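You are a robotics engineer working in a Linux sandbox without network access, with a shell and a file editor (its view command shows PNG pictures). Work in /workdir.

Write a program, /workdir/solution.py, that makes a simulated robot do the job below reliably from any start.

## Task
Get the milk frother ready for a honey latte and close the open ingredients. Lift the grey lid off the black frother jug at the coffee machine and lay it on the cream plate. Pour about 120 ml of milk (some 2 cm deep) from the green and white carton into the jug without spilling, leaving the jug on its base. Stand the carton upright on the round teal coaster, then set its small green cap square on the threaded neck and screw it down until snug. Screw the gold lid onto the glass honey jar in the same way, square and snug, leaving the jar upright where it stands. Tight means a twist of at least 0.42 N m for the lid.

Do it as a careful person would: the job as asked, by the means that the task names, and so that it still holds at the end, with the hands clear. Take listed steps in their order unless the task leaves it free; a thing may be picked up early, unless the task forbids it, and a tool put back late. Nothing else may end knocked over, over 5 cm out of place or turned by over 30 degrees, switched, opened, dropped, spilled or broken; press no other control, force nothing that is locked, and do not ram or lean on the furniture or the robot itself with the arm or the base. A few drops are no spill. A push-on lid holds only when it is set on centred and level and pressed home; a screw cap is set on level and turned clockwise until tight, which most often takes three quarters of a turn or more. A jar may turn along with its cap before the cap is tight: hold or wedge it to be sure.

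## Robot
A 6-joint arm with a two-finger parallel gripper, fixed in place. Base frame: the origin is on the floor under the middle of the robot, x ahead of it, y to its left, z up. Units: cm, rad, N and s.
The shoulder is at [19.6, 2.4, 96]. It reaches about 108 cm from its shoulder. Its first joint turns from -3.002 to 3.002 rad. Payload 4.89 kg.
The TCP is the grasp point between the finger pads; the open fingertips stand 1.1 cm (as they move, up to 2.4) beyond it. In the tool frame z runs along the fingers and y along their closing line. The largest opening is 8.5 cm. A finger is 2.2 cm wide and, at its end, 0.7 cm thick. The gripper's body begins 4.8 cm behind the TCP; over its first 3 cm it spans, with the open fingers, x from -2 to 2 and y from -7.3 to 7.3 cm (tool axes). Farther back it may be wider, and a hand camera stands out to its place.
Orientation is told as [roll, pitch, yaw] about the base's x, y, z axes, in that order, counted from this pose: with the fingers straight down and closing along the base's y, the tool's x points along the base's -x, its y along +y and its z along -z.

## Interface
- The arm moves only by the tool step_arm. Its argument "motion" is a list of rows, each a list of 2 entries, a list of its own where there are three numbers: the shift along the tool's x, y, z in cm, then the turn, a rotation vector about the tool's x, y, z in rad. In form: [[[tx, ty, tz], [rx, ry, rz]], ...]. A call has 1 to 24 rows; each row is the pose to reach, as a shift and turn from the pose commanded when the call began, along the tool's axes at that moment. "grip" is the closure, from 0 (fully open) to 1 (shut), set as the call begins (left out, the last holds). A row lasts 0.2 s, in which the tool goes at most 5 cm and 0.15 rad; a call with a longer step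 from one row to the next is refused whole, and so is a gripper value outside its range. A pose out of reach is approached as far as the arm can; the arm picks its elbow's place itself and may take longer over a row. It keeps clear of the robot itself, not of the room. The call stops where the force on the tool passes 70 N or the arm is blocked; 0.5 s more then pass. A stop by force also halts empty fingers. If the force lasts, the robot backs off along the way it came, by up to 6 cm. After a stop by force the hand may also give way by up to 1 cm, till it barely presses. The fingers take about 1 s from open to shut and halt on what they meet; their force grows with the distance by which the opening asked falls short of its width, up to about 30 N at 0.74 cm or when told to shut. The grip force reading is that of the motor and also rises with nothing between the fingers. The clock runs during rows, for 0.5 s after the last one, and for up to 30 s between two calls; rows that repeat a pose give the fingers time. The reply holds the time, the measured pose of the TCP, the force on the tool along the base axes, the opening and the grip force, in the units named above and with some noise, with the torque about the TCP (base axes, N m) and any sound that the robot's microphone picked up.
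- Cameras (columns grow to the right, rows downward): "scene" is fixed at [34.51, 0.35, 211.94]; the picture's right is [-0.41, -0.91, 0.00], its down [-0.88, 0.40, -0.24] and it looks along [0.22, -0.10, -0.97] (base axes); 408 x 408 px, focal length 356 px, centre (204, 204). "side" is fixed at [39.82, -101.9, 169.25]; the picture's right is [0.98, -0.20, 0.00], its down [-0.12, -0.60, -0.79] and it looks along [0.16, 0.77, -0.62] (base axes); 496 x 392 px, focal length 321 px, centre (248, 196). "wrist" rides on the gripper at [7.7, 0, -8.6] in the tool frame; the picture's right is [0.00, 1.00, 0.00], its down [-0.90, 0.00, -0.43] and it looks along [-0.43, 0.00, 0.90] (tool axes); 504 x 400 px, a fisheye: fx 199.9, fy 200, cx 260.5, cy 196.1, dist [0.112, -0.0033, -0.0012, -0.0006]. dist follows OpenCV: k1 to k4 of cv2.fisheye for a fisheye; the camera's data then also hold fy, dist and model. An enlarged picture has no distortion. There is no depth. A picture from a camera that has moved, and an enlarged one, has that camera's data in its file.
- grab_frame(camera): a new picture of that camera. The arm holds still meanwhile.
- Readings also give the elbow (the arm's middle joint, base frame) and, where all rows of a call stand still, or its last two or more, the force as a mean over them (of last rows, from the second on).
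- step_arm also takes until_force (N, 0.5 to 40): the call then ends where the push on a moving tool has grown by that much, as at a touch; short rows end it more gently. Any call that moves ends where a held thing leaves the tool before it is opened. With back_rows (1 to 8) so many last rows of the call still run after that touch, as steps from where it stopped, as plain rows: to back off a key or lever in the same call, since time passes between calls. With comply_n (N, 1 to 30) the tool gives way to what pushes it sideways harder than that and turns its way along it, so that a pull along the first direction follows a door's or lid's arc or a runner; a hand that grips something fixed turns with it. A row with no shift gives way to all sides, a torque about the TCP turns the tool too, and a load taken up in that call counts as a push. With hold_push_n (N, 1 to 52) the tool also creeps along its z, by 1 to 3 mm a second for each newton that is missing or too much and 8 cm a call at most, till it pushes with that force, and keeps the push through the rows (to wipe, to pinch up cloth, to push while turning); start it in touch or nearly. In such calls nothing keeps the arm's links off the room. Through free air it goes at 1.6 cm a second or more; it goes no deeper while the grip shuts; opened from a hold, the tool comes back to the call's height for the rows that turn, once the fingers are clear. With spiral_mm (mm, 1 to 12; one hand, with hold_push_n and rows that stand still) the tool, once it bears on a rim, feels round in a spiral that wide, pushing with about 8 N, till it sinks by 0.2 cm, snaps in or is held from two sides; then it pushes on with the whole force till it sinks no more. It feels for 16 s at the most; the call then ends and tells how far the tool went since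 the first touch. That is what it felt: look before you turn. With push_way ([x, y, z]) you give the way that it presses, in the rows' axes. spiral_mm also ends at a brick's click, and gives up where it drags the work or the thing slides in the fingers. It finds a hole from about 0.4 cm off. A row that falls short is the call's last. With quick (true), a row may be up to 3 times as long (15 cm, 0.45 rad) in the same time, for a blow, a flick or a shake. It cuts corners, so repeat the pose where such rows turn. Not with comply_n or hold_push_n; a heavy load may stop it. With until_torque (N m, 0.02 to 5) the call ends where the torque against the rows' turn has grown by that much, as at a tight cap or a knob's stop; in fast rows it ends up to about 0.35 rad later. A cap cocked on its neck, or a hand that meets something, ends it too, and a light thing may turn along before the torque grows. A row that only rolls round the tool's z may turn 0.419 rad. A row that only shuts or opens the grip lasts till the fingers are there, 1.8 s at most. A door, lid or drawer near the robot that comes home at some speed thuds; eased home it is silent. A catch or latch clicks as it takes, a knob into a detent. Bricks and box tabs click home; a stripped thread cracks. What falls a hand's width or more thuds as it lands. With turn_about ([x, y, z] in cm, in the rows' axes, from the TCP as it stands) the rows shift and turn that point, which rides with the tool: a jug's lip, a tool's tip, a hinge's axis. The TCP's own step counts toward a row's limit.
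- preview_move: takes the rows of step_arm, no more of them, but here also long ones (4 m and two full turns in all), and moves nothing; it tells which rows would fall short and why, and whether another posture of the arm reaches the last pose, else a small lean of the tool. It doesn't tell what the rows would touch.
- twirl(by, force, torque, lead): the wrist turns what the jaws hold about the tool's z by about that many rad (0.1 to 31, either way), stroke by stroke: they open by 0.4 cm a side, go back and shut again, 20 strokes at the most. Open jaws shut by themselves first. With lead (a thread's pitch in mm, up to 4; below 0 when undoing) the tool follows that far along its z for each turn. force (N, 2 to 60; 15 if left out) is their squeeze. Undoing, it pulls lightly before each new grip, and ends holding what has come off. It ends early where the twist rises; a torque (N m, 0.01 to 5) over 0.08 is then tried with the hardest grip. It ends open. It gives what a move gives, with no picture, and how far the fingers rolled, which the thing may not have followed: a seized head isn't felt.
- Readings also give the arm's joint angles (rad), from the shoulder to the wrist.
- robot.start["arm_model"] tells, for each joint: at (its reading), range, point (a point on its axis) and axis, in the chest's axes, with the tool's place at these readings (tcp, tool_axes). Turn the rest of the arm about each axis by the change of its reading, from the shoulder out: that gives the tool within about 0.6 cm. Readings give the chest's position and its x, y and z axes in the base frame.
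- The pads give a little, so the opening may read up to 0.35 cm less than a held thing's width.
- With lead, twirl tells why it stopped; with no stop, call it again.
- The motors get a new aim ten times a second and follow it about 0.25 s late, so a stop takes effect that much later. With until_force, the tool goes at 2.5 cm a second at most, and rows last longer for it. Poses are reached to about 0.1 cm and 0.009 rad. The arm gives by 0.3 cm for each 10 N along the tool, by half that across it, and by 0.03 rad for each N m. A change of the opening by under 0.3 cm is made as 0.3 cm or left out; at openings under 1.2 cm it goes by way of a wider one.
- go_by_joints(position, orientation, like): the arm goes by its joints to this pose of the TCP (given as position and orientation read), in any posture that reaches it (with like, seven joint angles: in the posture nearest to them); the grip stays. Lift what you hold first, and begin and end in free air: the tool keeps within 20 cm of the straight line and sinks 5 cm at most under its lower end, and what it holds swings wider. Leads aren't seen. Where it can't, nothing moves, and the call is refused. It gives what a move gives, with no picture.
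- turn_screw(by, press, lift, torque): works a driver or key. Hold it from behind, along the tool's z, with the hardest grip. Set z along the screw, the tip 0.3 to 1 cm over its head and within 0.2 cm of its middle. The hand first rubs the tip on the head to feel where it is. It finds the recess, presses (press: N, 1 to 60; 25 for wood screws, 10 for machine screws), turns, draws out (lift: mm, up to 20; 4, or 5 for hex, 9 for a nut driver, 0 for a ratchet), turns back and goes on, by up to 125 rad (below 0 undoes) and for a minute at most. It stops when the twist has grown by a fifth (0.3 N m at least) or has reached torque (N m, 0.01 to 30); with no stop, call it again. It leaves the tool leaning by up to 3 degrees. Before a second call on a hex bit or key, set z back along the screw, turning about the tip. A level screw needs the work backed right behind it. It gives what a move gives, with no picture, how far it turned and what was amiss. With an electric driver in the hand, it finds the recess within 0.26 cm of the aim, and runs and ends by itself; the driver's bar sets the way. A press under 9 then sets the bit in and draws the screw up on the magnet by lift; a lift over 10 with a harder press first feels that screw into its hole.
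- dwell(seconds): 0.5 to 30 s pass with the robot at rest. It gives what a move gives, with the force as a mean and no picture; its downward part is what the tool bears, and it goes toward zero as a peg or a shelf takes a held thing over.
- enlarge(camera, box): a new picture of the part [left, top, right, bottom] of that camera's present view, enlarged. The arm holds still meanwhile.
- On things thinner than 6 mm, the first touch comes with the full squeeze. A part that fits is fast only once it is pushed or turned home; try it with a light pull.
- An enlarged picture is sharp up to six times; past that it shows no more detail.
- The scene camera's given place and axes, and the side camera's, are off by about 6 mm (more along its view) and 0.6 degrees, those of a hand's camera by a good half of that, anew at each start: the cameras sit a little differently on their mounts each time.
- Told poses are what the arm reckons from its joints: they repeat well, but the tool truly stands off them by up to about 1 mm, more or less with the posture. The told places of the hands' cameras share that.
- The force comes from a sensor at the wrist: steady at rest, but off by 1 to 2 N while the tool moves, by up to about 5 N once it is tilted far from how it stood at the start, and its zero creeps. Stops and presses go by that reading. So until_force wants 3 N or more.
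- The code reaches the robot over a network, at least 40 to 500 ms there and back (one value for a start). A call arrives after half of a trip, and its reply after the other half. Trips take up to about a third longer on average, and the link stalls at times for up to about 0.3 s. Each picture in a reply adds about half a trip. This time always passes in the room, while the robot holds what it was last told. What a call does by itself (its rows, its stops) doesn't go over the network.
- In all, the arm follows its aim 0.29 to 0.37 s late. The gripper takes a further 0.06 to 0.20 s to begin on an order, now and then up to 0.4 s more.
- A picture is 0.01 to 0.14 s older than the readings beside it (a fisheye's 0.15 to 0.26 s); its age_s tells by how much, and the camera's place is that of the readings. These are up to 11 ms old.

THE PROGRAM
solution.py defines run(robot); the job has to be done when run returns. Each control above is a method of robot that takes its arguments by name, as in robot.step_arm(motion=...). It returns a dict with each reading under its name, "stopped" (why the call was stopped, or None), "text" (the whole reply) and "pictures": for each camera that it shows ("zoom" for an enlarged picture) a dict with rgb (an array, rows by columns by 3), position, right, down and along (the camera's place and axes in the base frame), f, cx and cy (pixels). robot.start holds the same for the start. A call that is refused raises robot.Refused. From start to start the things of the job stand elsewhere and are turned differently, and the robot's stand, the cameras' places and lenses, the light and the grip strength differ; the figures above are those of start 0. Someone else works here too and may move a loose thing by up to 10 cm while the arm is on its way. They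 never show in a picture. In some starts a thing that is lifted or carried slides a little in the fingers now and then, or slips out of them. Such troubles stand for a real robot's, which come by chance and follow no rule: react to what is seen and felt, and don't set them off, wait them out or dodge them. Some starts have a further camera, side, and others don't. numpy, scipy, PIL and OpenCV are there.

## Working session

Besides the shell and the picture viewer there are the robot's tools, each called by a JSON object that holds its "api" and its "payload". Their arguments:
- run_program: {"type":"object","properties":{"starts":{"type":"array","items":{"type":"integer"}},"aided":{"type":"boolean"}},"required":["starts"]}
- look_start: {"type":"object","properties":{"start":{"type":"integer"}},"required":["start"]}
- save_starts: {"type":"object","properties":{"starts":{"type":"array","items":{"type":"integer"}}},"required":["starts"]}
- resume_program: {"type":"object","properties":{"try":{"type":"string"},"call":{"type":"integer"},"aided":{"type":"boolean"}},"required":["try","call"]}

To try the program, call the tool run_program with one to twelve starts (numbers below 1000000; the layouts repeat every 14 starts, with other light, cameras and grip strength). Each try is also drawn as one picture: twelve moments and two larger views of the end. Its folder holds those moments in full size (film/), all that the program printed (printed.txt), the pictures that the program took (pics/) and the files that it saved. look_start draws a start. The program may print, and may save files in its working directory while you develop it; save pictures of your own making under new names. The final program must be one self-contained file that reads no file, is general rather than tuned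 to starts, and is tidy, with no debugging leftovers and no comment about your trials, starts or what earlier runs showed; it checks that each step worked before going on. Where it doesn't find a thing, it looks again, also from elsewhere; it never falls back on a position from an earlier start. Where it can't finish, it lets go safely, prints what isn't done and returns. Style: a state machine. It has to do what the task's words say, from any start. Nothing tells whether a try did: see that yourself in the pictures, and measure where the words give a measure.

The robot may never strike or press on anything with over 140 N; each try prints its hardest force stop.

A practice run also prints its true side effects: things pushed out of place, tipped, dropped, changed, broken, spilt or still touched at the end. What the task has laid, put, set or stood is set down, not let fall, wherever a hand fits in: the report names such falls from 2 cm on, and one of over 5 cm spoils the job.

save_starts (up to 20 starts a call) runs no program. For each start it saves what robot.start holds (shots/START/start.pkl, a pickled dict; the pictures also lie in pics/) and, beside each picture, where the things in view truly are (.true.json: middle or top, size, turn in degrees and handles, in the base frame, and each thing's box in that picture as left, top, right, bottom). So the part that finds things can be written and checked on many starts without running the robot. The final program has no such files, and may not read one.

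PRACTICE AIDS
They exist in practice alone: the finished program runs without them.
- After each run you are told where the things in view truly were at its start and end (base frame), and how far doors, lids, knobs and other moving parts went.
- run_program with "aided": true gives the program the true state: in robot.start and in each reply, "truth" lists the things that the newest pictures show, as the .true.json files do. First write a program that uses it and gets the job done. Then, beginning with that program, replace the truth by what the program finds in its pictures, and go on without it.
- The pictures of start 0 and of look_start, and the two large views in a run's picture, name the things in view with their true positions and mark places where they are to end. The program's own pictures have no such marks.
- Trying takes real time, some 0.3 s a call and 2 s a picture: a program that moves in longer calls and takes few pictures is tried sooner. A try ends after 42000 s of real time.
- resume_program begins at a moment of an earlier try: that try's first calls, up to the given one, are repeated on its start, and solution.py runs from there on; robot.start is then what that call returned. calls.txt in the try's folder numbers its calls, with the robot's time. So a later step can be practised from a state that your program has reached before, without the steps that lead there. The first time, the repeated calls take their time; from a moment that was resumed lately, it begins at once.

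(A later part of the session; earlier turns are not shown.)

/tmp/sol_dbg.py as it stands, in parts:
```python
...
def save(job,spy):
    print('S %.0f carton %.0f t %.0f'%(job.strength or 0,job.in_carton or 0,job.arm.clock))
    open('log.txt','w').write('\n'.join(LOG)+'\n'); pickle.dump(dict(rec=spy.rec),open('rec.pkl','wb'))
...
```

{"api": "run_program", "payload": {"starts": [69,70,71,72,73,74,75,76,77,78]}}

```text
start 69: the program ran to its end; ended at 417 s after 206 calls; force stops 0; side effects: none; picture: runs/029_start69/film.png
truly, at the start (base frame, cm): frother lid middle [72.0, 19.2, 118.0], turned 0.0 degrees; side plate middle [77.9, -44.8, 92.6], turned 44.0 degrees; milk carton middle [39.3, -31.3, 103.1], turned 3.0 degrees; frother jug middle [72.0, 19.2, 110.5], turned 0.0 degrees; coaster middle [43.8, -59.2, 91.9], turned -53.0 degrees; preserve jar middle [59.6, -7.8, 96.4], turned -144.0 degrees; coffee machine lid middle [73.1, 32.8, 128.4], turned to -0.0 degrees (shut 0.0, open 80.0)
truly, at the end (base frame, cm): frother lid middle [77.9, -44.8, 93.8], turned -140.0 degrees; side plate middle [77.9, -44.8, 92.6], turned 44.0 degrees; milk carton middle [43.6, -59.1, 103.9], turned 122.0 degrees; frother jug middle [72.0, 19.2, 110.5], turned 0.0 degrees; coaster middle [43.8, -59.2, 91.9], turned -53.0 degrees; preserve jar middle [59.5, -7.7, 96.4], turned -148.0 degrees; lid middle [59.5, -7.7, 100.9], turned -111.0 degrees
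truly, parts that move: coffee machine lid turns from 0 (shut) to 80 (open) degrees: -0 at the start, -0 to -0 on the way, -0 at the end; brew button slides from 0 (shut) to 2 (open) mm: -0 at the start, -0 to -0 on the way, -0 at the end; cup size dial turns from -50 (shut) to 50 (open) degrees: -0 at the start, -0 to -0 on the way, 0 at the end; wash program dial turns from -90 (shut) to 45 (open) degrees: -90 at the start, -90 to -90 on the way, -90 at the end; pod drawer slides from 0 (shut) to 240 (open) mm: 0.1 at the start, 0.1 to 0.2 on the way, 0.2 at the end; frother button slides from 0 (shut) to 2 (open) mm: -0 at the start, -0 to -0 on the way, -0 at the end; dishwasher cancel button slides from 0 (shut) to 2 (open) mm: -0 at the start, -0 to -0 on the way, -0 at the end; coffee corner top drawer slides from 0 (shut) to 420 (open) mm: 0 at the start, 0 to 0 on the way, 0 at the end
Done. The jug holds 111 ml, and the gold lid took 0.58 N m.

start 70: the program ran to its end; ended at 385 s after 205 calls; force stops 0; side effects: none; picture: runs/029_start70/film.png
truly, at the start (base frame, cm): frother lid middle [72.0, 19.2, 118.0], turned 0.0 degrees; side plate middle [82.9, -35.3, 92.6], turned 76.0 degrees; milk carton middle [56.1, -22.1, 103.1], turned 87.0 degrees; frother jug middle [72.0, 19.2, 110.5], turned 0.0 degrees; coaster middle [44.7, -56.6, 91.9], turned 118.0 degrees; preserve jar middle [80.0, -14.9, 96.4], turned -137.0 degrees
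truly, at the end (base frame, cm): frother lid middle [82.8, -35.3, 93.8], turned -8.0 degrees; side plate middle [82.9, -35.3, 92.6], turned 76.0 degrees; milk carton middle [44.6, -56.6, 103.9], turned 25.0 degrees; frother jug middle [72.0, 19.2, 110.5], turned 0.0 degrees; coaster middle [44.7, -56.6, 91.9], turned 117.0 degrees; preserve jar middle [79.8, -14.9, 96.4], turned -143.0 degrees; lid middle [44.6, -56.6, 115.4], turned -52.0 degrees
truly, parts that move: coffee machine lid turns from 0 (shut) to 80 (open) degrees: -0 at the start, -0 to -0 on the way, -0 at the end; brew button slides from 0 (shut) to 2 (open) mm: -0 at the start, -0 to -0 on the way, -0 at the end; cup size dial turns from -50 (shut) to 50 (open) degrees: -0 at the start, -0 to -0 on the way, 0 at the end; pod drawer slides from 0 (shut) to 240 (open) mm: 0.1 at the start, 0.1 to 0.1 on the way, 0.1 at the end; frother button slides from 0 (shut) to 2 (open) mm: -0 at the start, -0 to -0 on the way, -0 at the end; dishwasher cancel button slides from 0 (shut) to 2 (open) mm: -0 at the start, -0 to -0 on the way, -0 at the end; dishwasher start button slides from 0 (shut) to 2 (open) mm: -0 at the start, -0 to -0 on the way, -0 at the end
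Done. The jug holds 116 ml, and the gold lid took 0.55 N m.

start 71: the program ran to its end; ended at 379 s after 208 calls; force stops 0; side effects: none; picture: runs/029_start71/film.png
truly, at the start (base frame, cm): frother lid middle [72.0, 19.2, 118.0], turned 0.0 degrees; side plate middle [88.0, -35.2, 92.6], turned 109.0 degrees; milk carton middle [51.4, -15.5, 103.1], turned 113.0 degrees; frother jug middle [72.0, 19.2, 110.5], turned 0.0 degrees; coaster middle [43.3, -44.0, 91.9], turned 111.0 degrees; preserve jar middle [70.2, -13.4, 96.4], turned -123.0 degrees; coffee machine lid middle [73.1, 32.8, 128.4], turned to -0.0 degrees (shut 0.0, open 80.0); coffee machine plug middle [68.5, 41.7, 123.5], turned 0.0 degrees
truly, at the end (base frame, cm): frother lid middle [88.0, -35.1, 93.8], turned -45.0 degrees; side plate middle [88.0, -35.2, 92.6], turned 109.0 degrees; milk carton middle [43.6, -43.3, 103.9], turned 35.0 degrees; frother jug middle [72.0, 19.2, 110.5], turned 0.0 degrees; coaster middle [43.3, -44.0, 91.9], turned 110.0 degrees; preserve jar middle [70.1, -13.5, 96.4], turned -139.0 degrees; lid middle [43.6, -43.3, 115.4], turned 9.0 degrees; lid middle [70.1, -13.5, 100.9], turned -56.0 degrees
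truly, parts that move: coffee machine lid turns from 0 (shut) to 80 (open) degrees: -0 at the start, -0 to -0 on the way, -0 at the end; brew button slides from 0 (shut) to 2 (open) mm: -0 at the start, -0 to -0 on the way, -0 at the end; cup size dial turns from -50 (shut) to 50 (open) degrees: -0 at the start, -0 to -0 on the way, 0 at the end; wash program dial turns from -90 (shut) to 45 (open) degrees: -90 at the start, -90 to -90 on the way, -90 at the end; pod drawer slides from 0 (shut) to 240 (open) mm: 0.1 at the start, 0.1 to 0.1 on the way, 0.1 at the end; frother button slides from 0 (shut) to 2 (open) mm: -0 at the start, -0 to -0 on the way, -0 at the end; coffee corner top drawer slides from 0 (shut) to 420 (open) mm: 0 at the start, 0 to 0 on the way, 0 at the end
Done. The jug holds 112 ml, and the gold lid took 0.52 N m.

start 72: the program ran to its end; ended at 363 s after 209 calls; force stops 0; side effects: none; picture: runs/029_start72/film.png
truly, at the start (base frame, cm): frother lid middle [67.0, 19.2, 118.0], turned 0.0 degrees; side plate middle [71.5, -45.6, 92.6], turned 20.0 degrees; milk carton middle [57.6, -25.4, 103.1], turned -173.0 degrees; frother jug middle [67.0, 19.2, 110.5], turned 0.0 degrees; coaster middle [40.9, -55.6, 91.9], turned 88.0 degrees; preserve jar middle [81.8, -3.4, 96.4], turned -148.0 degrees
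truly, at the end (base frame, cm): frother lid middle [71.3, -45.5, 93.8], turned -32.0 degrees; side plate middle [71.5, -45.6, 92.6], turned 20.0 degrees; milk carton middle [41.0, -55.0, 103.9], turned 119.0 degrees; frother jug middle [67.0, 19.2, 110.5], turned 0.0 degrees; coaster middle [40.9, -55.6, 91.9], turned 88.0 degrees; preserve jar middle [81.9, -3.5, 96.4], turned -152.0 degrees; lid middle [41.0, -55.0, 115.4], turned -39.0 degrees
truly, parts that move: coffee machine lid turns from 0 (shut) to 80 (open) degrees: -0 at the start, -0 to -0 on the way, -0 at the end; brew button slides from 0 (shut) to 2 (open) mm: -0 at the start, -0 to -0 on the way, -0 at the end; cup size dial turns from -50 (shut) to 50 (open) degrees: -0 at the start, -0 to -0 on the way, 0 at the end; pod drawer slides from 0 (shut) to 240 (open) mm: 0.1 at the start, 0.1 to 0.1 on the way, 0.1 at the end; frother button slides from 0 (shut) to 2 (open) mm: -0 at the start, -0 to -0 on the way, -0 at the end; coffee corner top drawer slides from 0 (shut) to 420 (open) mm: 0 at the start, 0 to 0 on the way, 0 at the end
Done. The jug holds 115 ml, and the gold lid took 0.58 N m.

start 73: the program ran to its end; ended at 389 s after 205 calls; force stops 0; side effects: none; picture: runs/029_start73/film.png
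truly, at the start (base frame, cm): frother lid middle [72.0, 24.2, 118.0], turned 0.0 degrees; side plate middle [80.3, -29.2, 92.6], turned -160.0 degrees; milk carton middle [43.2, -9.0, 103.1], turned -120.0 degrees; frother jug middle [72.0, 24.2, 110.5], turned 0.0 degrees; coaster middle [49.1, -39.4, 91.9], turned 168.0 degrees; preserve jar middle [65.2, -8.7, 96.4], turned 15.0 degrees; coffee machine lid middle [73.1, 37.8, 128.4], turned to -0.0 degrees (shut 0.0, open 80.0)
truly, at the end (base frame, cm): frother lid middle [80.3, -29.2, 93.8], turned -55.0 degrees; side plate middle [80.3, -29.2, 92.6], turned -159.0 degrees; milk carton middle [48.7, -39.3, 103.9], turned 134.0 degrees; frother jug middle [72.0, 24.2, 110.5], turned 0.0 degrees; coaster middle [49.1, -39.4, 91.9], turned 167.0 degrees; preserve jar middle [65.1, -8.8, 96.4], turned 9.0 degrees; lid middle [48.7, -39.3, 115.4], turned -14.0 degrees; lid middle [65.1, -8.8, 100.9], turned -50.0 degrees
truly, parts that move: coffee machine lid turns from 0 (shut) to 80 (open) degrees: -0 at the start, -0 to -0 on the way, -0 at the end; frother button slides from 0 (shut) to 2 (open) mm: -0 at the start, -0 to -0 on the way, -0 at the end; brew button slides from 0 (shut) to 2 (open) mm: -0 at the start, -0 to -0 on the way, -0 at the end; cup size dial turns from -50 (shut) to 50 (open) degrees: -0 at the start, -0 to -0 on the way, 0 at the end; wash program dial turns from -90 (shut) to 45 (open) degrees: -90 at the start, -90 to -90 on the way, -90 at the end; pod drawer slides from 0 (shut) to 240 (open) mm: 0.1 at the start, 0.1 to 0.2 on the way, 0.2 at the end; dishwasher start button slides from 0 (shut) to 2 (open) mm: -0 at the start, -0 to -0 on the way, -0 at the end; dishwasher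 cancel button slides from 0 (shut) to 2 (open) mm: -0 at the start, -0 to -0 on the way, -0 at the end
Done. The jug holds 124 ml, and the gold lid took 0.54 N m.

start 74: the program ran to its end; ended at 408 s after 209 calls; force stops 0; side effects: none; picture: runs/029_start74/film.png
truly, at the start (base frame, cm): frother lid middle [72.0, 14.2, 118.0], turned 0.0 degrees; side plate middle [89.5, -40.9, 92.6], turned -176.0 degrees; milk carton middle [73.5, -9.4, 103.1], turned -4.0 degrees; frother jug middle [72.0, 14.2, 110.5], turned 0.0 degrees; coaster middle [46.3, -53.3, 91.9], turned 105.0 degrees; preserve jar middle [84.7, -15.1, 96.4], turned -86.0 degrees
truly, at the end (base frame, cm): frother lid middle [89.5, -40.9, 93.8], turned -57.0 degrees; side plate middle [89.5, -40.9, 92.6], turned -177.0 degrees; milk carton middle [46.3, -53.7, 103.9], turned -57.0 degrees; frother jug middle [72.0, 14.2, 110.5], turned 0.0 degrees; coaster middle [46.3, -53.3, 91.9], turned 104.0 degrees; preserve jar middle [84.6, -15.2, 96.4], turned -92.0 degrees; lid middle [46.3, -53.7, 115.4], turned -41.0 degrees
truly, parts that move: coffee machine lid turns from 0 (shut) to 80 (open) degrees: -0 at the start, -0 to -0 on the way, -0 at the end; brew button slides from 0 (shut) to 2 (open) mm: -0 at the start, -0 to -0 on the way, -0 at the end; cup size dial turns from -50 (shut) to 50 (open) degrees: -0 at the start, -0 to -0 on the way, 0 at the end; pod drawer slides from 0 (shut) to 240 (open) mm: 0.1 at the start, 0.1 to 0.2 on the way, 0.2 at the end; coffee corner top drawer slides from 0 (shut) to 420 (open) mm: 0 at the start, 0 to 0 on the way, 0 at the end; frother button slides from 0 (shut) to 2 (open) mm: -0 at the start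, -0 to -0 on the way, -0 at the end; dishwasher start button slides from 0 (shut) to 2 (open) mm: -0 at the start, -0 to -0 on the way, -0 at the end; dishwasher cancel button slides from 0 (shut) to 2 (open) mm: -0 at the start, -0 to -0 on the way, -0 at the end
Done. The jug holds 115 ml, and the gold lid took 0.55 N m.

start 75: the program ran to its end; ended at 354 s after 207 calls; force stops 0; side effects: none; picture: runs/029_start75/film.png
truly, at the start (base frame, cm): frother lid middle [77.0, 24.2, 118.0], turned 0.0 degrees; side plate middle [82.7, -41.9, 92.6], turned -126.0 degrees; milk carton middle [65.5, -21.8, 103.1], turned -19.0 degrees; frother jug middle [77.0, 24.2, 110.5], turned 0.0 degrees; coaster middle [43.3, -61.4, 91.9], turned -6.0 degrees; preserve jar middle [65.6, 1.9, 96.4], turned 131.0 degrees
truly, at the end (base frame, cm): frother lid middle [82.5, -41.9, 93.8], turned -24.0 degrees; side plate middle [82.7, -41.9, 92.6], turned -126.0 degrees; milk carton middle [43.3, -61.4, 103.9], turned -62.0 degrees; frother jug middle [77.0, 24.2, 110.5], turned 0.0 degrees; coaster middle [43.3, -61.4, 91.9], turned -6.0 degrees; preserve jar middle [65.6, 1.9, 96.4], turned 124.0 degrees; lid middle [65.6, 1.9, 100.9], turned -133.0 degrees
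truly, parts that move: coffee machine lid turns from 0 (shut) to 80 (open) degrees: -0 at the start, -0 to -0 on the way, -0 at the end; cup size dial turns from -50 (shut) to 50 (open) degrees: -0 at the start, -0 to -0 on the way, 0 at the end; pod drawer slides from 0 (shut) to 240 (open) mm: 0.1 at the start, 0.1 to 0.1 on the way, 0.1 at the end; wash program dial turns from -90 (shut) to 45 (open) degrees: -90 at the start, -90 to -90 on the way, -90 at the end; frother button slides from 0 (shut) to 2 (open) mm: -0 at the start, -0 to -0 on the way, -0 at the end; dishwasher cancel button slides from 0 (shut) to 2 (open) mm: -0 at the start, -0 to -0 on the way, -0 at the end; coffee corner top drawer slides from 0 (shut) to 420 (open) mm: 0 at the start, 0 to 0 on the way, 0 at the end
Done. The jug holds 126 ml, and the gold lid took 0.62 N m.

start 76: the program ran to its end; ended at 385 s after 205 calls; force stops 0; side effects: none; picture: runs/029_start76/film.png
truly, at the start (base frame, cm): frother lid middle [72.0, 19.2, 118.0], turned 0.0 degrees; side plate middle [75.0, -33.9, 92.6], turned 64.0 degrees; milk carton middle [49.7, -9.4, 103.1], turned 24.0 degrees; frother jug middle [72.0, 19.2, 110.5], turned 0.0 degrees; coaster middle [37.9, -50.7, 91.9], turned 177.0 degrees; preserve jar middle [73.0, -12.4, 96.4], turned 67.0 degrees
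truly, at the end (base frame, cm): frother lid middle [75.1, -33.8, 93.8], turned -54.0 degrees; side plate middle [75.0, -33.9, 92.6], turned 64.0 degrees; milk carton middle [38.2, -50.6, 103.9], turned -59.0 degrees; frother jug middle [72.0, 19.2, 110.5], turned 0.0 degrees; coaster middle [37.9, -50.7, 91.9], turned 177.0 degrees; preserve jar middle [72.8, -12.6, 96.4], turned 58.0 degrees; lid middle [38.2, -50.6, 115.4], turned -49.0 degrees; lid middle [72.8, -12.6, 100.9], turned -44.0 degrees
truly, parts that move: coffee machine lid turns from 0 (shut) to 80 (open) degrees: -0 at the start, -0 to -0 on the way, -0 at the end; brew button slides from 0 (shut) to 2 (open) mm: -0 at the start, -0 to -0 on the way, -0 at the end; cup size dial turns from -50 (shut) to 50 (open) degrees: -0 at the start, -0 to -0 on the way, 0 at the end; pod drawer slides from 0 (shut) to 240 (open) mm: 0.1 at the start, 0.1 to 0.2 on the way, 0.2 at the end; wash program dial turns from -90 (shut) to 45 (open) degrees: -90 at the start, -90 to -90 on the way, -90 at the end; frother button slides from 0 (shut) to 2 (open) mm: -0 at the start, -0 to -0 on the way, -0 at the end; coffee corner top drawer slides from 0 (shut) to 420 (open) mm: 0 at the start, 0 to 0 on the way, 0 at the end; dishwasher start button slides from 0 (shut) to 2 (open) mm: -0 at the start, -0 to -0 on the way, -0 at the end
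Done. The jug holds 109 ml, and the gold lid took 0.53 N m.

start 77: the program ran to its end; ended at 403 s after 229 calls; force stops 0; side effects: none; picture: runs/029_start77/film.png
truly, at the start (base frame, cm): frother lid middle [77.0, 24.2, 118.0], turned 0.0 degrees; side plate middle [89.9, -33.6, 92.6], turned 53.0 degrees; milk carton middle [46.3, -10.9, 103.1], turned -126.0 degrees; frother jug middle [77.0, 24.2, 110.5], turned 0.0 degrees; coaster middle [47.4, -41.3, 91.9], turned 168.0 degrees; preserve jar middle [62.9, -19.6, 96.4], turned -128.0 degrees; flower pitcher middle [57.9, 40.2, 164.8], turned -25.0 degrees
truly, at the end (base frame, cm): frother lid middle [89.8, -33.6, 93.8], turned -174.0 degrees; side plate middle [89.9, -33.6, 92.6], turned 53.0 degrees; milk carton middle [47.3, -41.1, 103.9], turned 133.0 degrees; frother jug middle [77.0, 24.2, 110.5], turned 0.0 degrees; coaster middle [47.4, -41.3, 91.9], turned 167.0 degrees; preserve jar middle [62.9, -19.6, 96.4], turned -137.0 degrees; lid middle [47.3, -41.1, 115.4], turned 125.0 degrees; lid middle [62.9, -19.6, 100.9], turned -63.0 degrees
truly, parts that move: coffee machine lid turns from 0 (shut) to 80 (open) degrees: -0 at the start, -0 to -0 on the way, -0 at the end; cup size dial turns from -50 (shut) to 50 (open) degrees: -0 at the start, -0 to -0 on the way, 0 at the end; wash program dial turns from -90 (shut) to 45 (open) degrees: -90 at the start, -90 to -90 on the way, -90 at the end; pod drawer slides from 0 (shut) to 240 (open) mm: 0.1 at the start, 0.1 to 0.1 on the way, 0.1 at the end; frother button slides from 0 (shut) to 2 (open) mm: -0 at the start, -0 to -0 on the way, -0 at the end; dishwasher start button slides from 0 (shut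) to 2 (open) mm: -0 at the start, -0 to -0 on the way, -0 at the end; dishwasher cancel button slides from 0 (shut) to 2 (open) mm: -0 at the start, -0 to -0 on the way, -0 at the end; coffee corner top drawer slides from 0 (shut) to 420 (open) mm: 0 at the start, 0 to 0 on the way, 0 at the end
lay_jug_lid: the arm was stopped in row 15: the held thing left the tool; the commanded pose is now the measured one
Done. The jug holds 112 ml, and the gold lid took 0.59 N m.

start 78: the program ran to its end; ended at 389 s after 215 calls; force stops 0; side effects: none; picture: runs/029_start78/film.png
truly, at the start (base frame, cm): frother lid middle [72.0, 19.2, 118.0], turned 0.0 degrees; side plate middle [85.5, -33.0, 92.6], turned 153.0 degrees; milk carton middle [48.0, -16.3, 103.1], turned -110.0 degrees; frother jug middle [72.0, 19.2, 110.5], turned 0.0 degrees; coaster middle [45.6, -60.1, 91.9], turned 172.0 degrees; preserve jar middle [73.9, -4.8, 96.4], turned 107.0 degrees
truly, at the end (base frame, cm): frother lid middle [85.5, -32.8, 93.8], turned -28.0 degrees; side plate middle [85.5, -33.0, 92.6], turned 153.0 degrees; milk carton middle [45.6, -59.8, 103.9], turned 121.0 degrees; frother jug middle [72.0, 19.2, 110.5], turned 0.0 degrees; coaster middle [45.6, -60.1, 91.9], turned 172.0 degrees; preserve jar middle [73.8, -4.9, 96.4], turned 103.0 degrees; lid middle [73.8, -4.9, 100.9], turned -37.0 degrees
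truly, parts that move: coffee machine lid turns from 0 (shut) to 80 (open) degrees: -0 at the start, -0 to -0 on the way, -0 at the end; brew button slides from 0 (shut) to 2 (open) mm: -0 at the start, -0 to -0 on the way, -0 at the end; cup size dial turns from -50 (shut) to 50 (open) degrees: -0 at the start, -0 to -0 on the way, 0 at the end; wash program dial turns from -90 (shut) to 45 (open) degrees: -90 at the start, -90 to -90 on the way, -90 at the end; pod drawer slides from 0 (shut) to 240 (open) mm: 0.1 at the start, 0.1 to 0.1 on the way, 0.1 at the end; dishwasher cancel button slides from 0 (shut) to 2 (open) mm: -0 at the start, -0 to -0 on the way, -0 at the end; frother button slides from 0 (shut) to 2 (open) mm: -0 at the start, -0 to -0 on the way, -0 at the end; coffee corner top drawer slides from 0 (shut) to 420 (open) mm: 0 at the start, 0 to 0 on the way, 0 at the end
Done. The jug holds 120 ml, and the gold lid took 0.53 N m.
```

View /workdir/runs/029_start77/film.png

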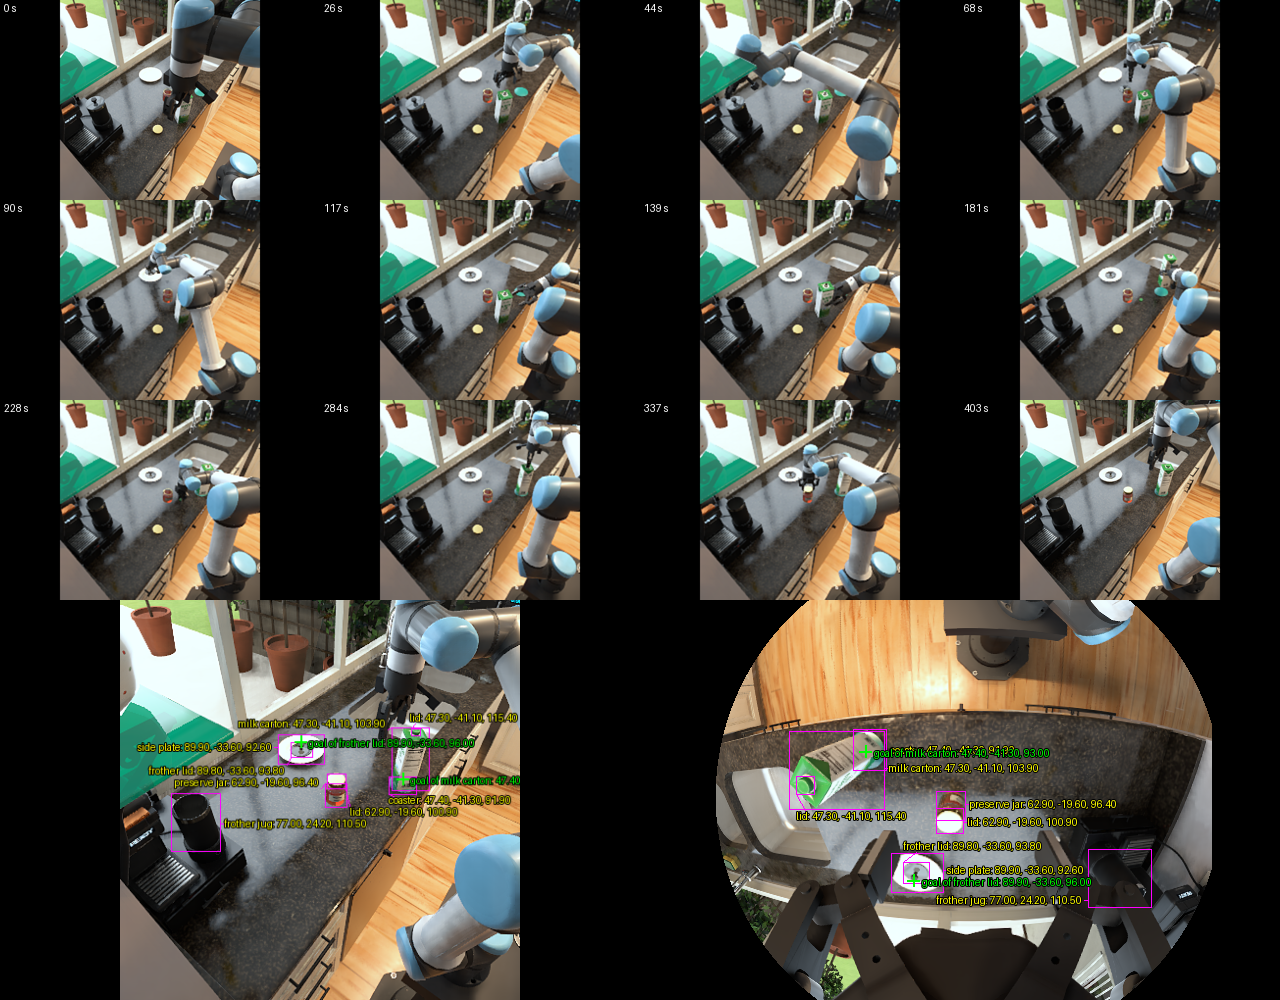

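```bash
cd /workdir; cp solution.py good_029.py; sed -n 20,70p runs/029_start77/calls.txt | tr '\n' ';'; ls runs/029_start77/pics/*.png | wc -l;  ls runs/029_start77/pics/*.png | xargs -n1 basename | tr '\n' ' '; python -c "
from PIL import Image
print(Image.open('runs/029_start77/film.png').size, Image.open('runs/029_start77/film/'+sorted(__import__('os').listdir('runs/029_start77/film'))[-1]).size)"
```

```text
20 41.3 s step_arm;21 41.4 s grab_frame;22 41.7 s enlarge;23 44.3 s step_arm;24 47.5 s step_arm;25 49.4 s step_arm;26 49.6 s enlarge;27 51.9 s step_arm;28 55.6 s step_arm;29 56.8 s step_arm;30 58.9 s step_arm;31 59.0 s grab_frame;32 59.3 s enlarge;33 61.9 s step_arm;34 62.1 s grab_frame;35 62.4 s enlarge;36 62.6 s enlarge;37 62.9 s enlarge;38 63.1 s enlarge;39 65.7 s step_arm;40 65.9 s grab_frame;41 66.2 s enlarge;42 67.5 s step_arm;43 69.8 s step_arm;44 69.9 s grab_frame;45 70.2 s enlarge;46 72.8 s step_arm;47 76.0 s step_arm;48 77.8 s step_arm;49 78.0 s enlarge;50 80.3 s step_arm;51 84.6 s step_arm;52 85.0 s grab_frame;53 85.2 s enlarge;54 87.6 s step_arm;55 87.7 s enlarge;56 89.9 s step_arm;57 94.0 s step_arm;58 95.7 s step_arm;59 98.3 s step_arm;60 98.5 s grab_frame;61 98.8 s enlarge;62 100.5 s step_arm;63 105.0 s step_arm;64 105.2 s grab_frame;65 105.6 s enlarge;66 105.8 s enlarge;67 110.6 s step_arm;68 112.3 s step_arm;69 113.9 s step_arm;70 115.1 s step_arm;76
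000_scene.png 000_side.png 000_wrist.png 002_wrist.png 005_wrist.png 007_wrist.png 010_wrist.png 012_wrist.png 013_zoom.png 016_zoom.png 019_zoom.png 022_zoom.png 027_wrist.png 028_zoom.png 034_zoom.png 040_wrist.png 041_zoom.png 044_wrist.png 045_zoom.png 046_zoom.png 047_zoom.png 048_zoom.png 050_wrist.png 051_zoom.png 055_wrist.png 056_zoom.png 062_zoom.png 066_wrist.png 067_zoom.png 069_zoom.png 076_wrist.png 077_zoom.png 081_wrist.png 082_zoom.png 083_zoom.png 097_wrist.png 103_wrist.png 114_wrist.png 117_wrist.png 119_wrist.png 131_wrist.png 134_wrist.png 135_zoom.png 138_wrist.png 144_wrist.png 146_wrist.png 147_zoom.png 149_wrist.png 150_zoom.png 153_wrist.png 154_zoom.png 155_zoom.png 158_wrist.png 159_zoom.png 160_zoom.png 164_wrist.png 165_zoom.png 167_zoom.png 171_zoom.png 176_wrist.png 177_zoom.png 180_zoom.png 182_zoom.png 187_zoom.png 207_wrist.png 208_zoom.png 210_zoom.png 214_zoom.png 219_zoom.png 223_wrist.png 224_zoom.png 227_zoom.png 229_zoom.png 234_zoom.png 254_wrist.png 255_zoom.png (1280, 1000) (640, 400)
```

```bash
cd /workdir; cat dev/tile.py; python - <<'E'
from PIL import Image
import glob
fs=['034_zoom','040_wrist','041_zoom','044_wrist','045_zoom','050_wrist','051_zoom','055_wrist','056_zoom','062_zoom','066_wrist','076_wrist']
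W=Image.new('RGB',(4*380,3*302))
for i,f in enumerate(fs):
    im=Image.open(f'runs/029_start77/pics/{f}.png').convert('RGB'); im.thumbnail((380,302)); W.paste(im,(i%4*380,i//4*302))
W.save('dev/m.png')
W=Image.new('RGB',(1800,4*400))
for i,s in enumerate(range(69,79)):
    im=Image.open(f'runs/029_start{s}/film.png').convert('RGB'); W.paste(im.crop((700,600,1230,1000)),(i%3*600,i//3*400))
W.save('dev/m2.png')
E
```

```text
import cv2,numpy as np,sys
# usage: tile.py cols size files...
cols=int(sys.argv[1]); S=int(sys.argv[2]); ims=[]
for f in sys.argv[3:]:
    im=cv2.imread(f)
    if im is None: continue
    k=S/max(im.shape[:2]); im=cv2.resize(im,None,fx=k,fy=k,interpolation=cv2.INTER_AREA if k<1 else cv2.INTER_CUBIC)
    c=np.zeros((S,S,3),np.uint8); c[:im.shape[0],:im.shape[1]]=im[:S,:S]
    p=f.split('/'); cv2.putText(c,(p[-3][:14]+' ' if len(p)>2 else '')+p[-1][:-4],(3,14),0,0.45,(0,0,255),1); ims.append(c)
while len(ims)%cols: ims.append(np.zeros_like(ims[0]))
cv2.imwrite('/workdir/dev/m.png',np.vstack([np.hstack(ims[i:i+cols]) for i in range(0,len(ims),cols)]))
```

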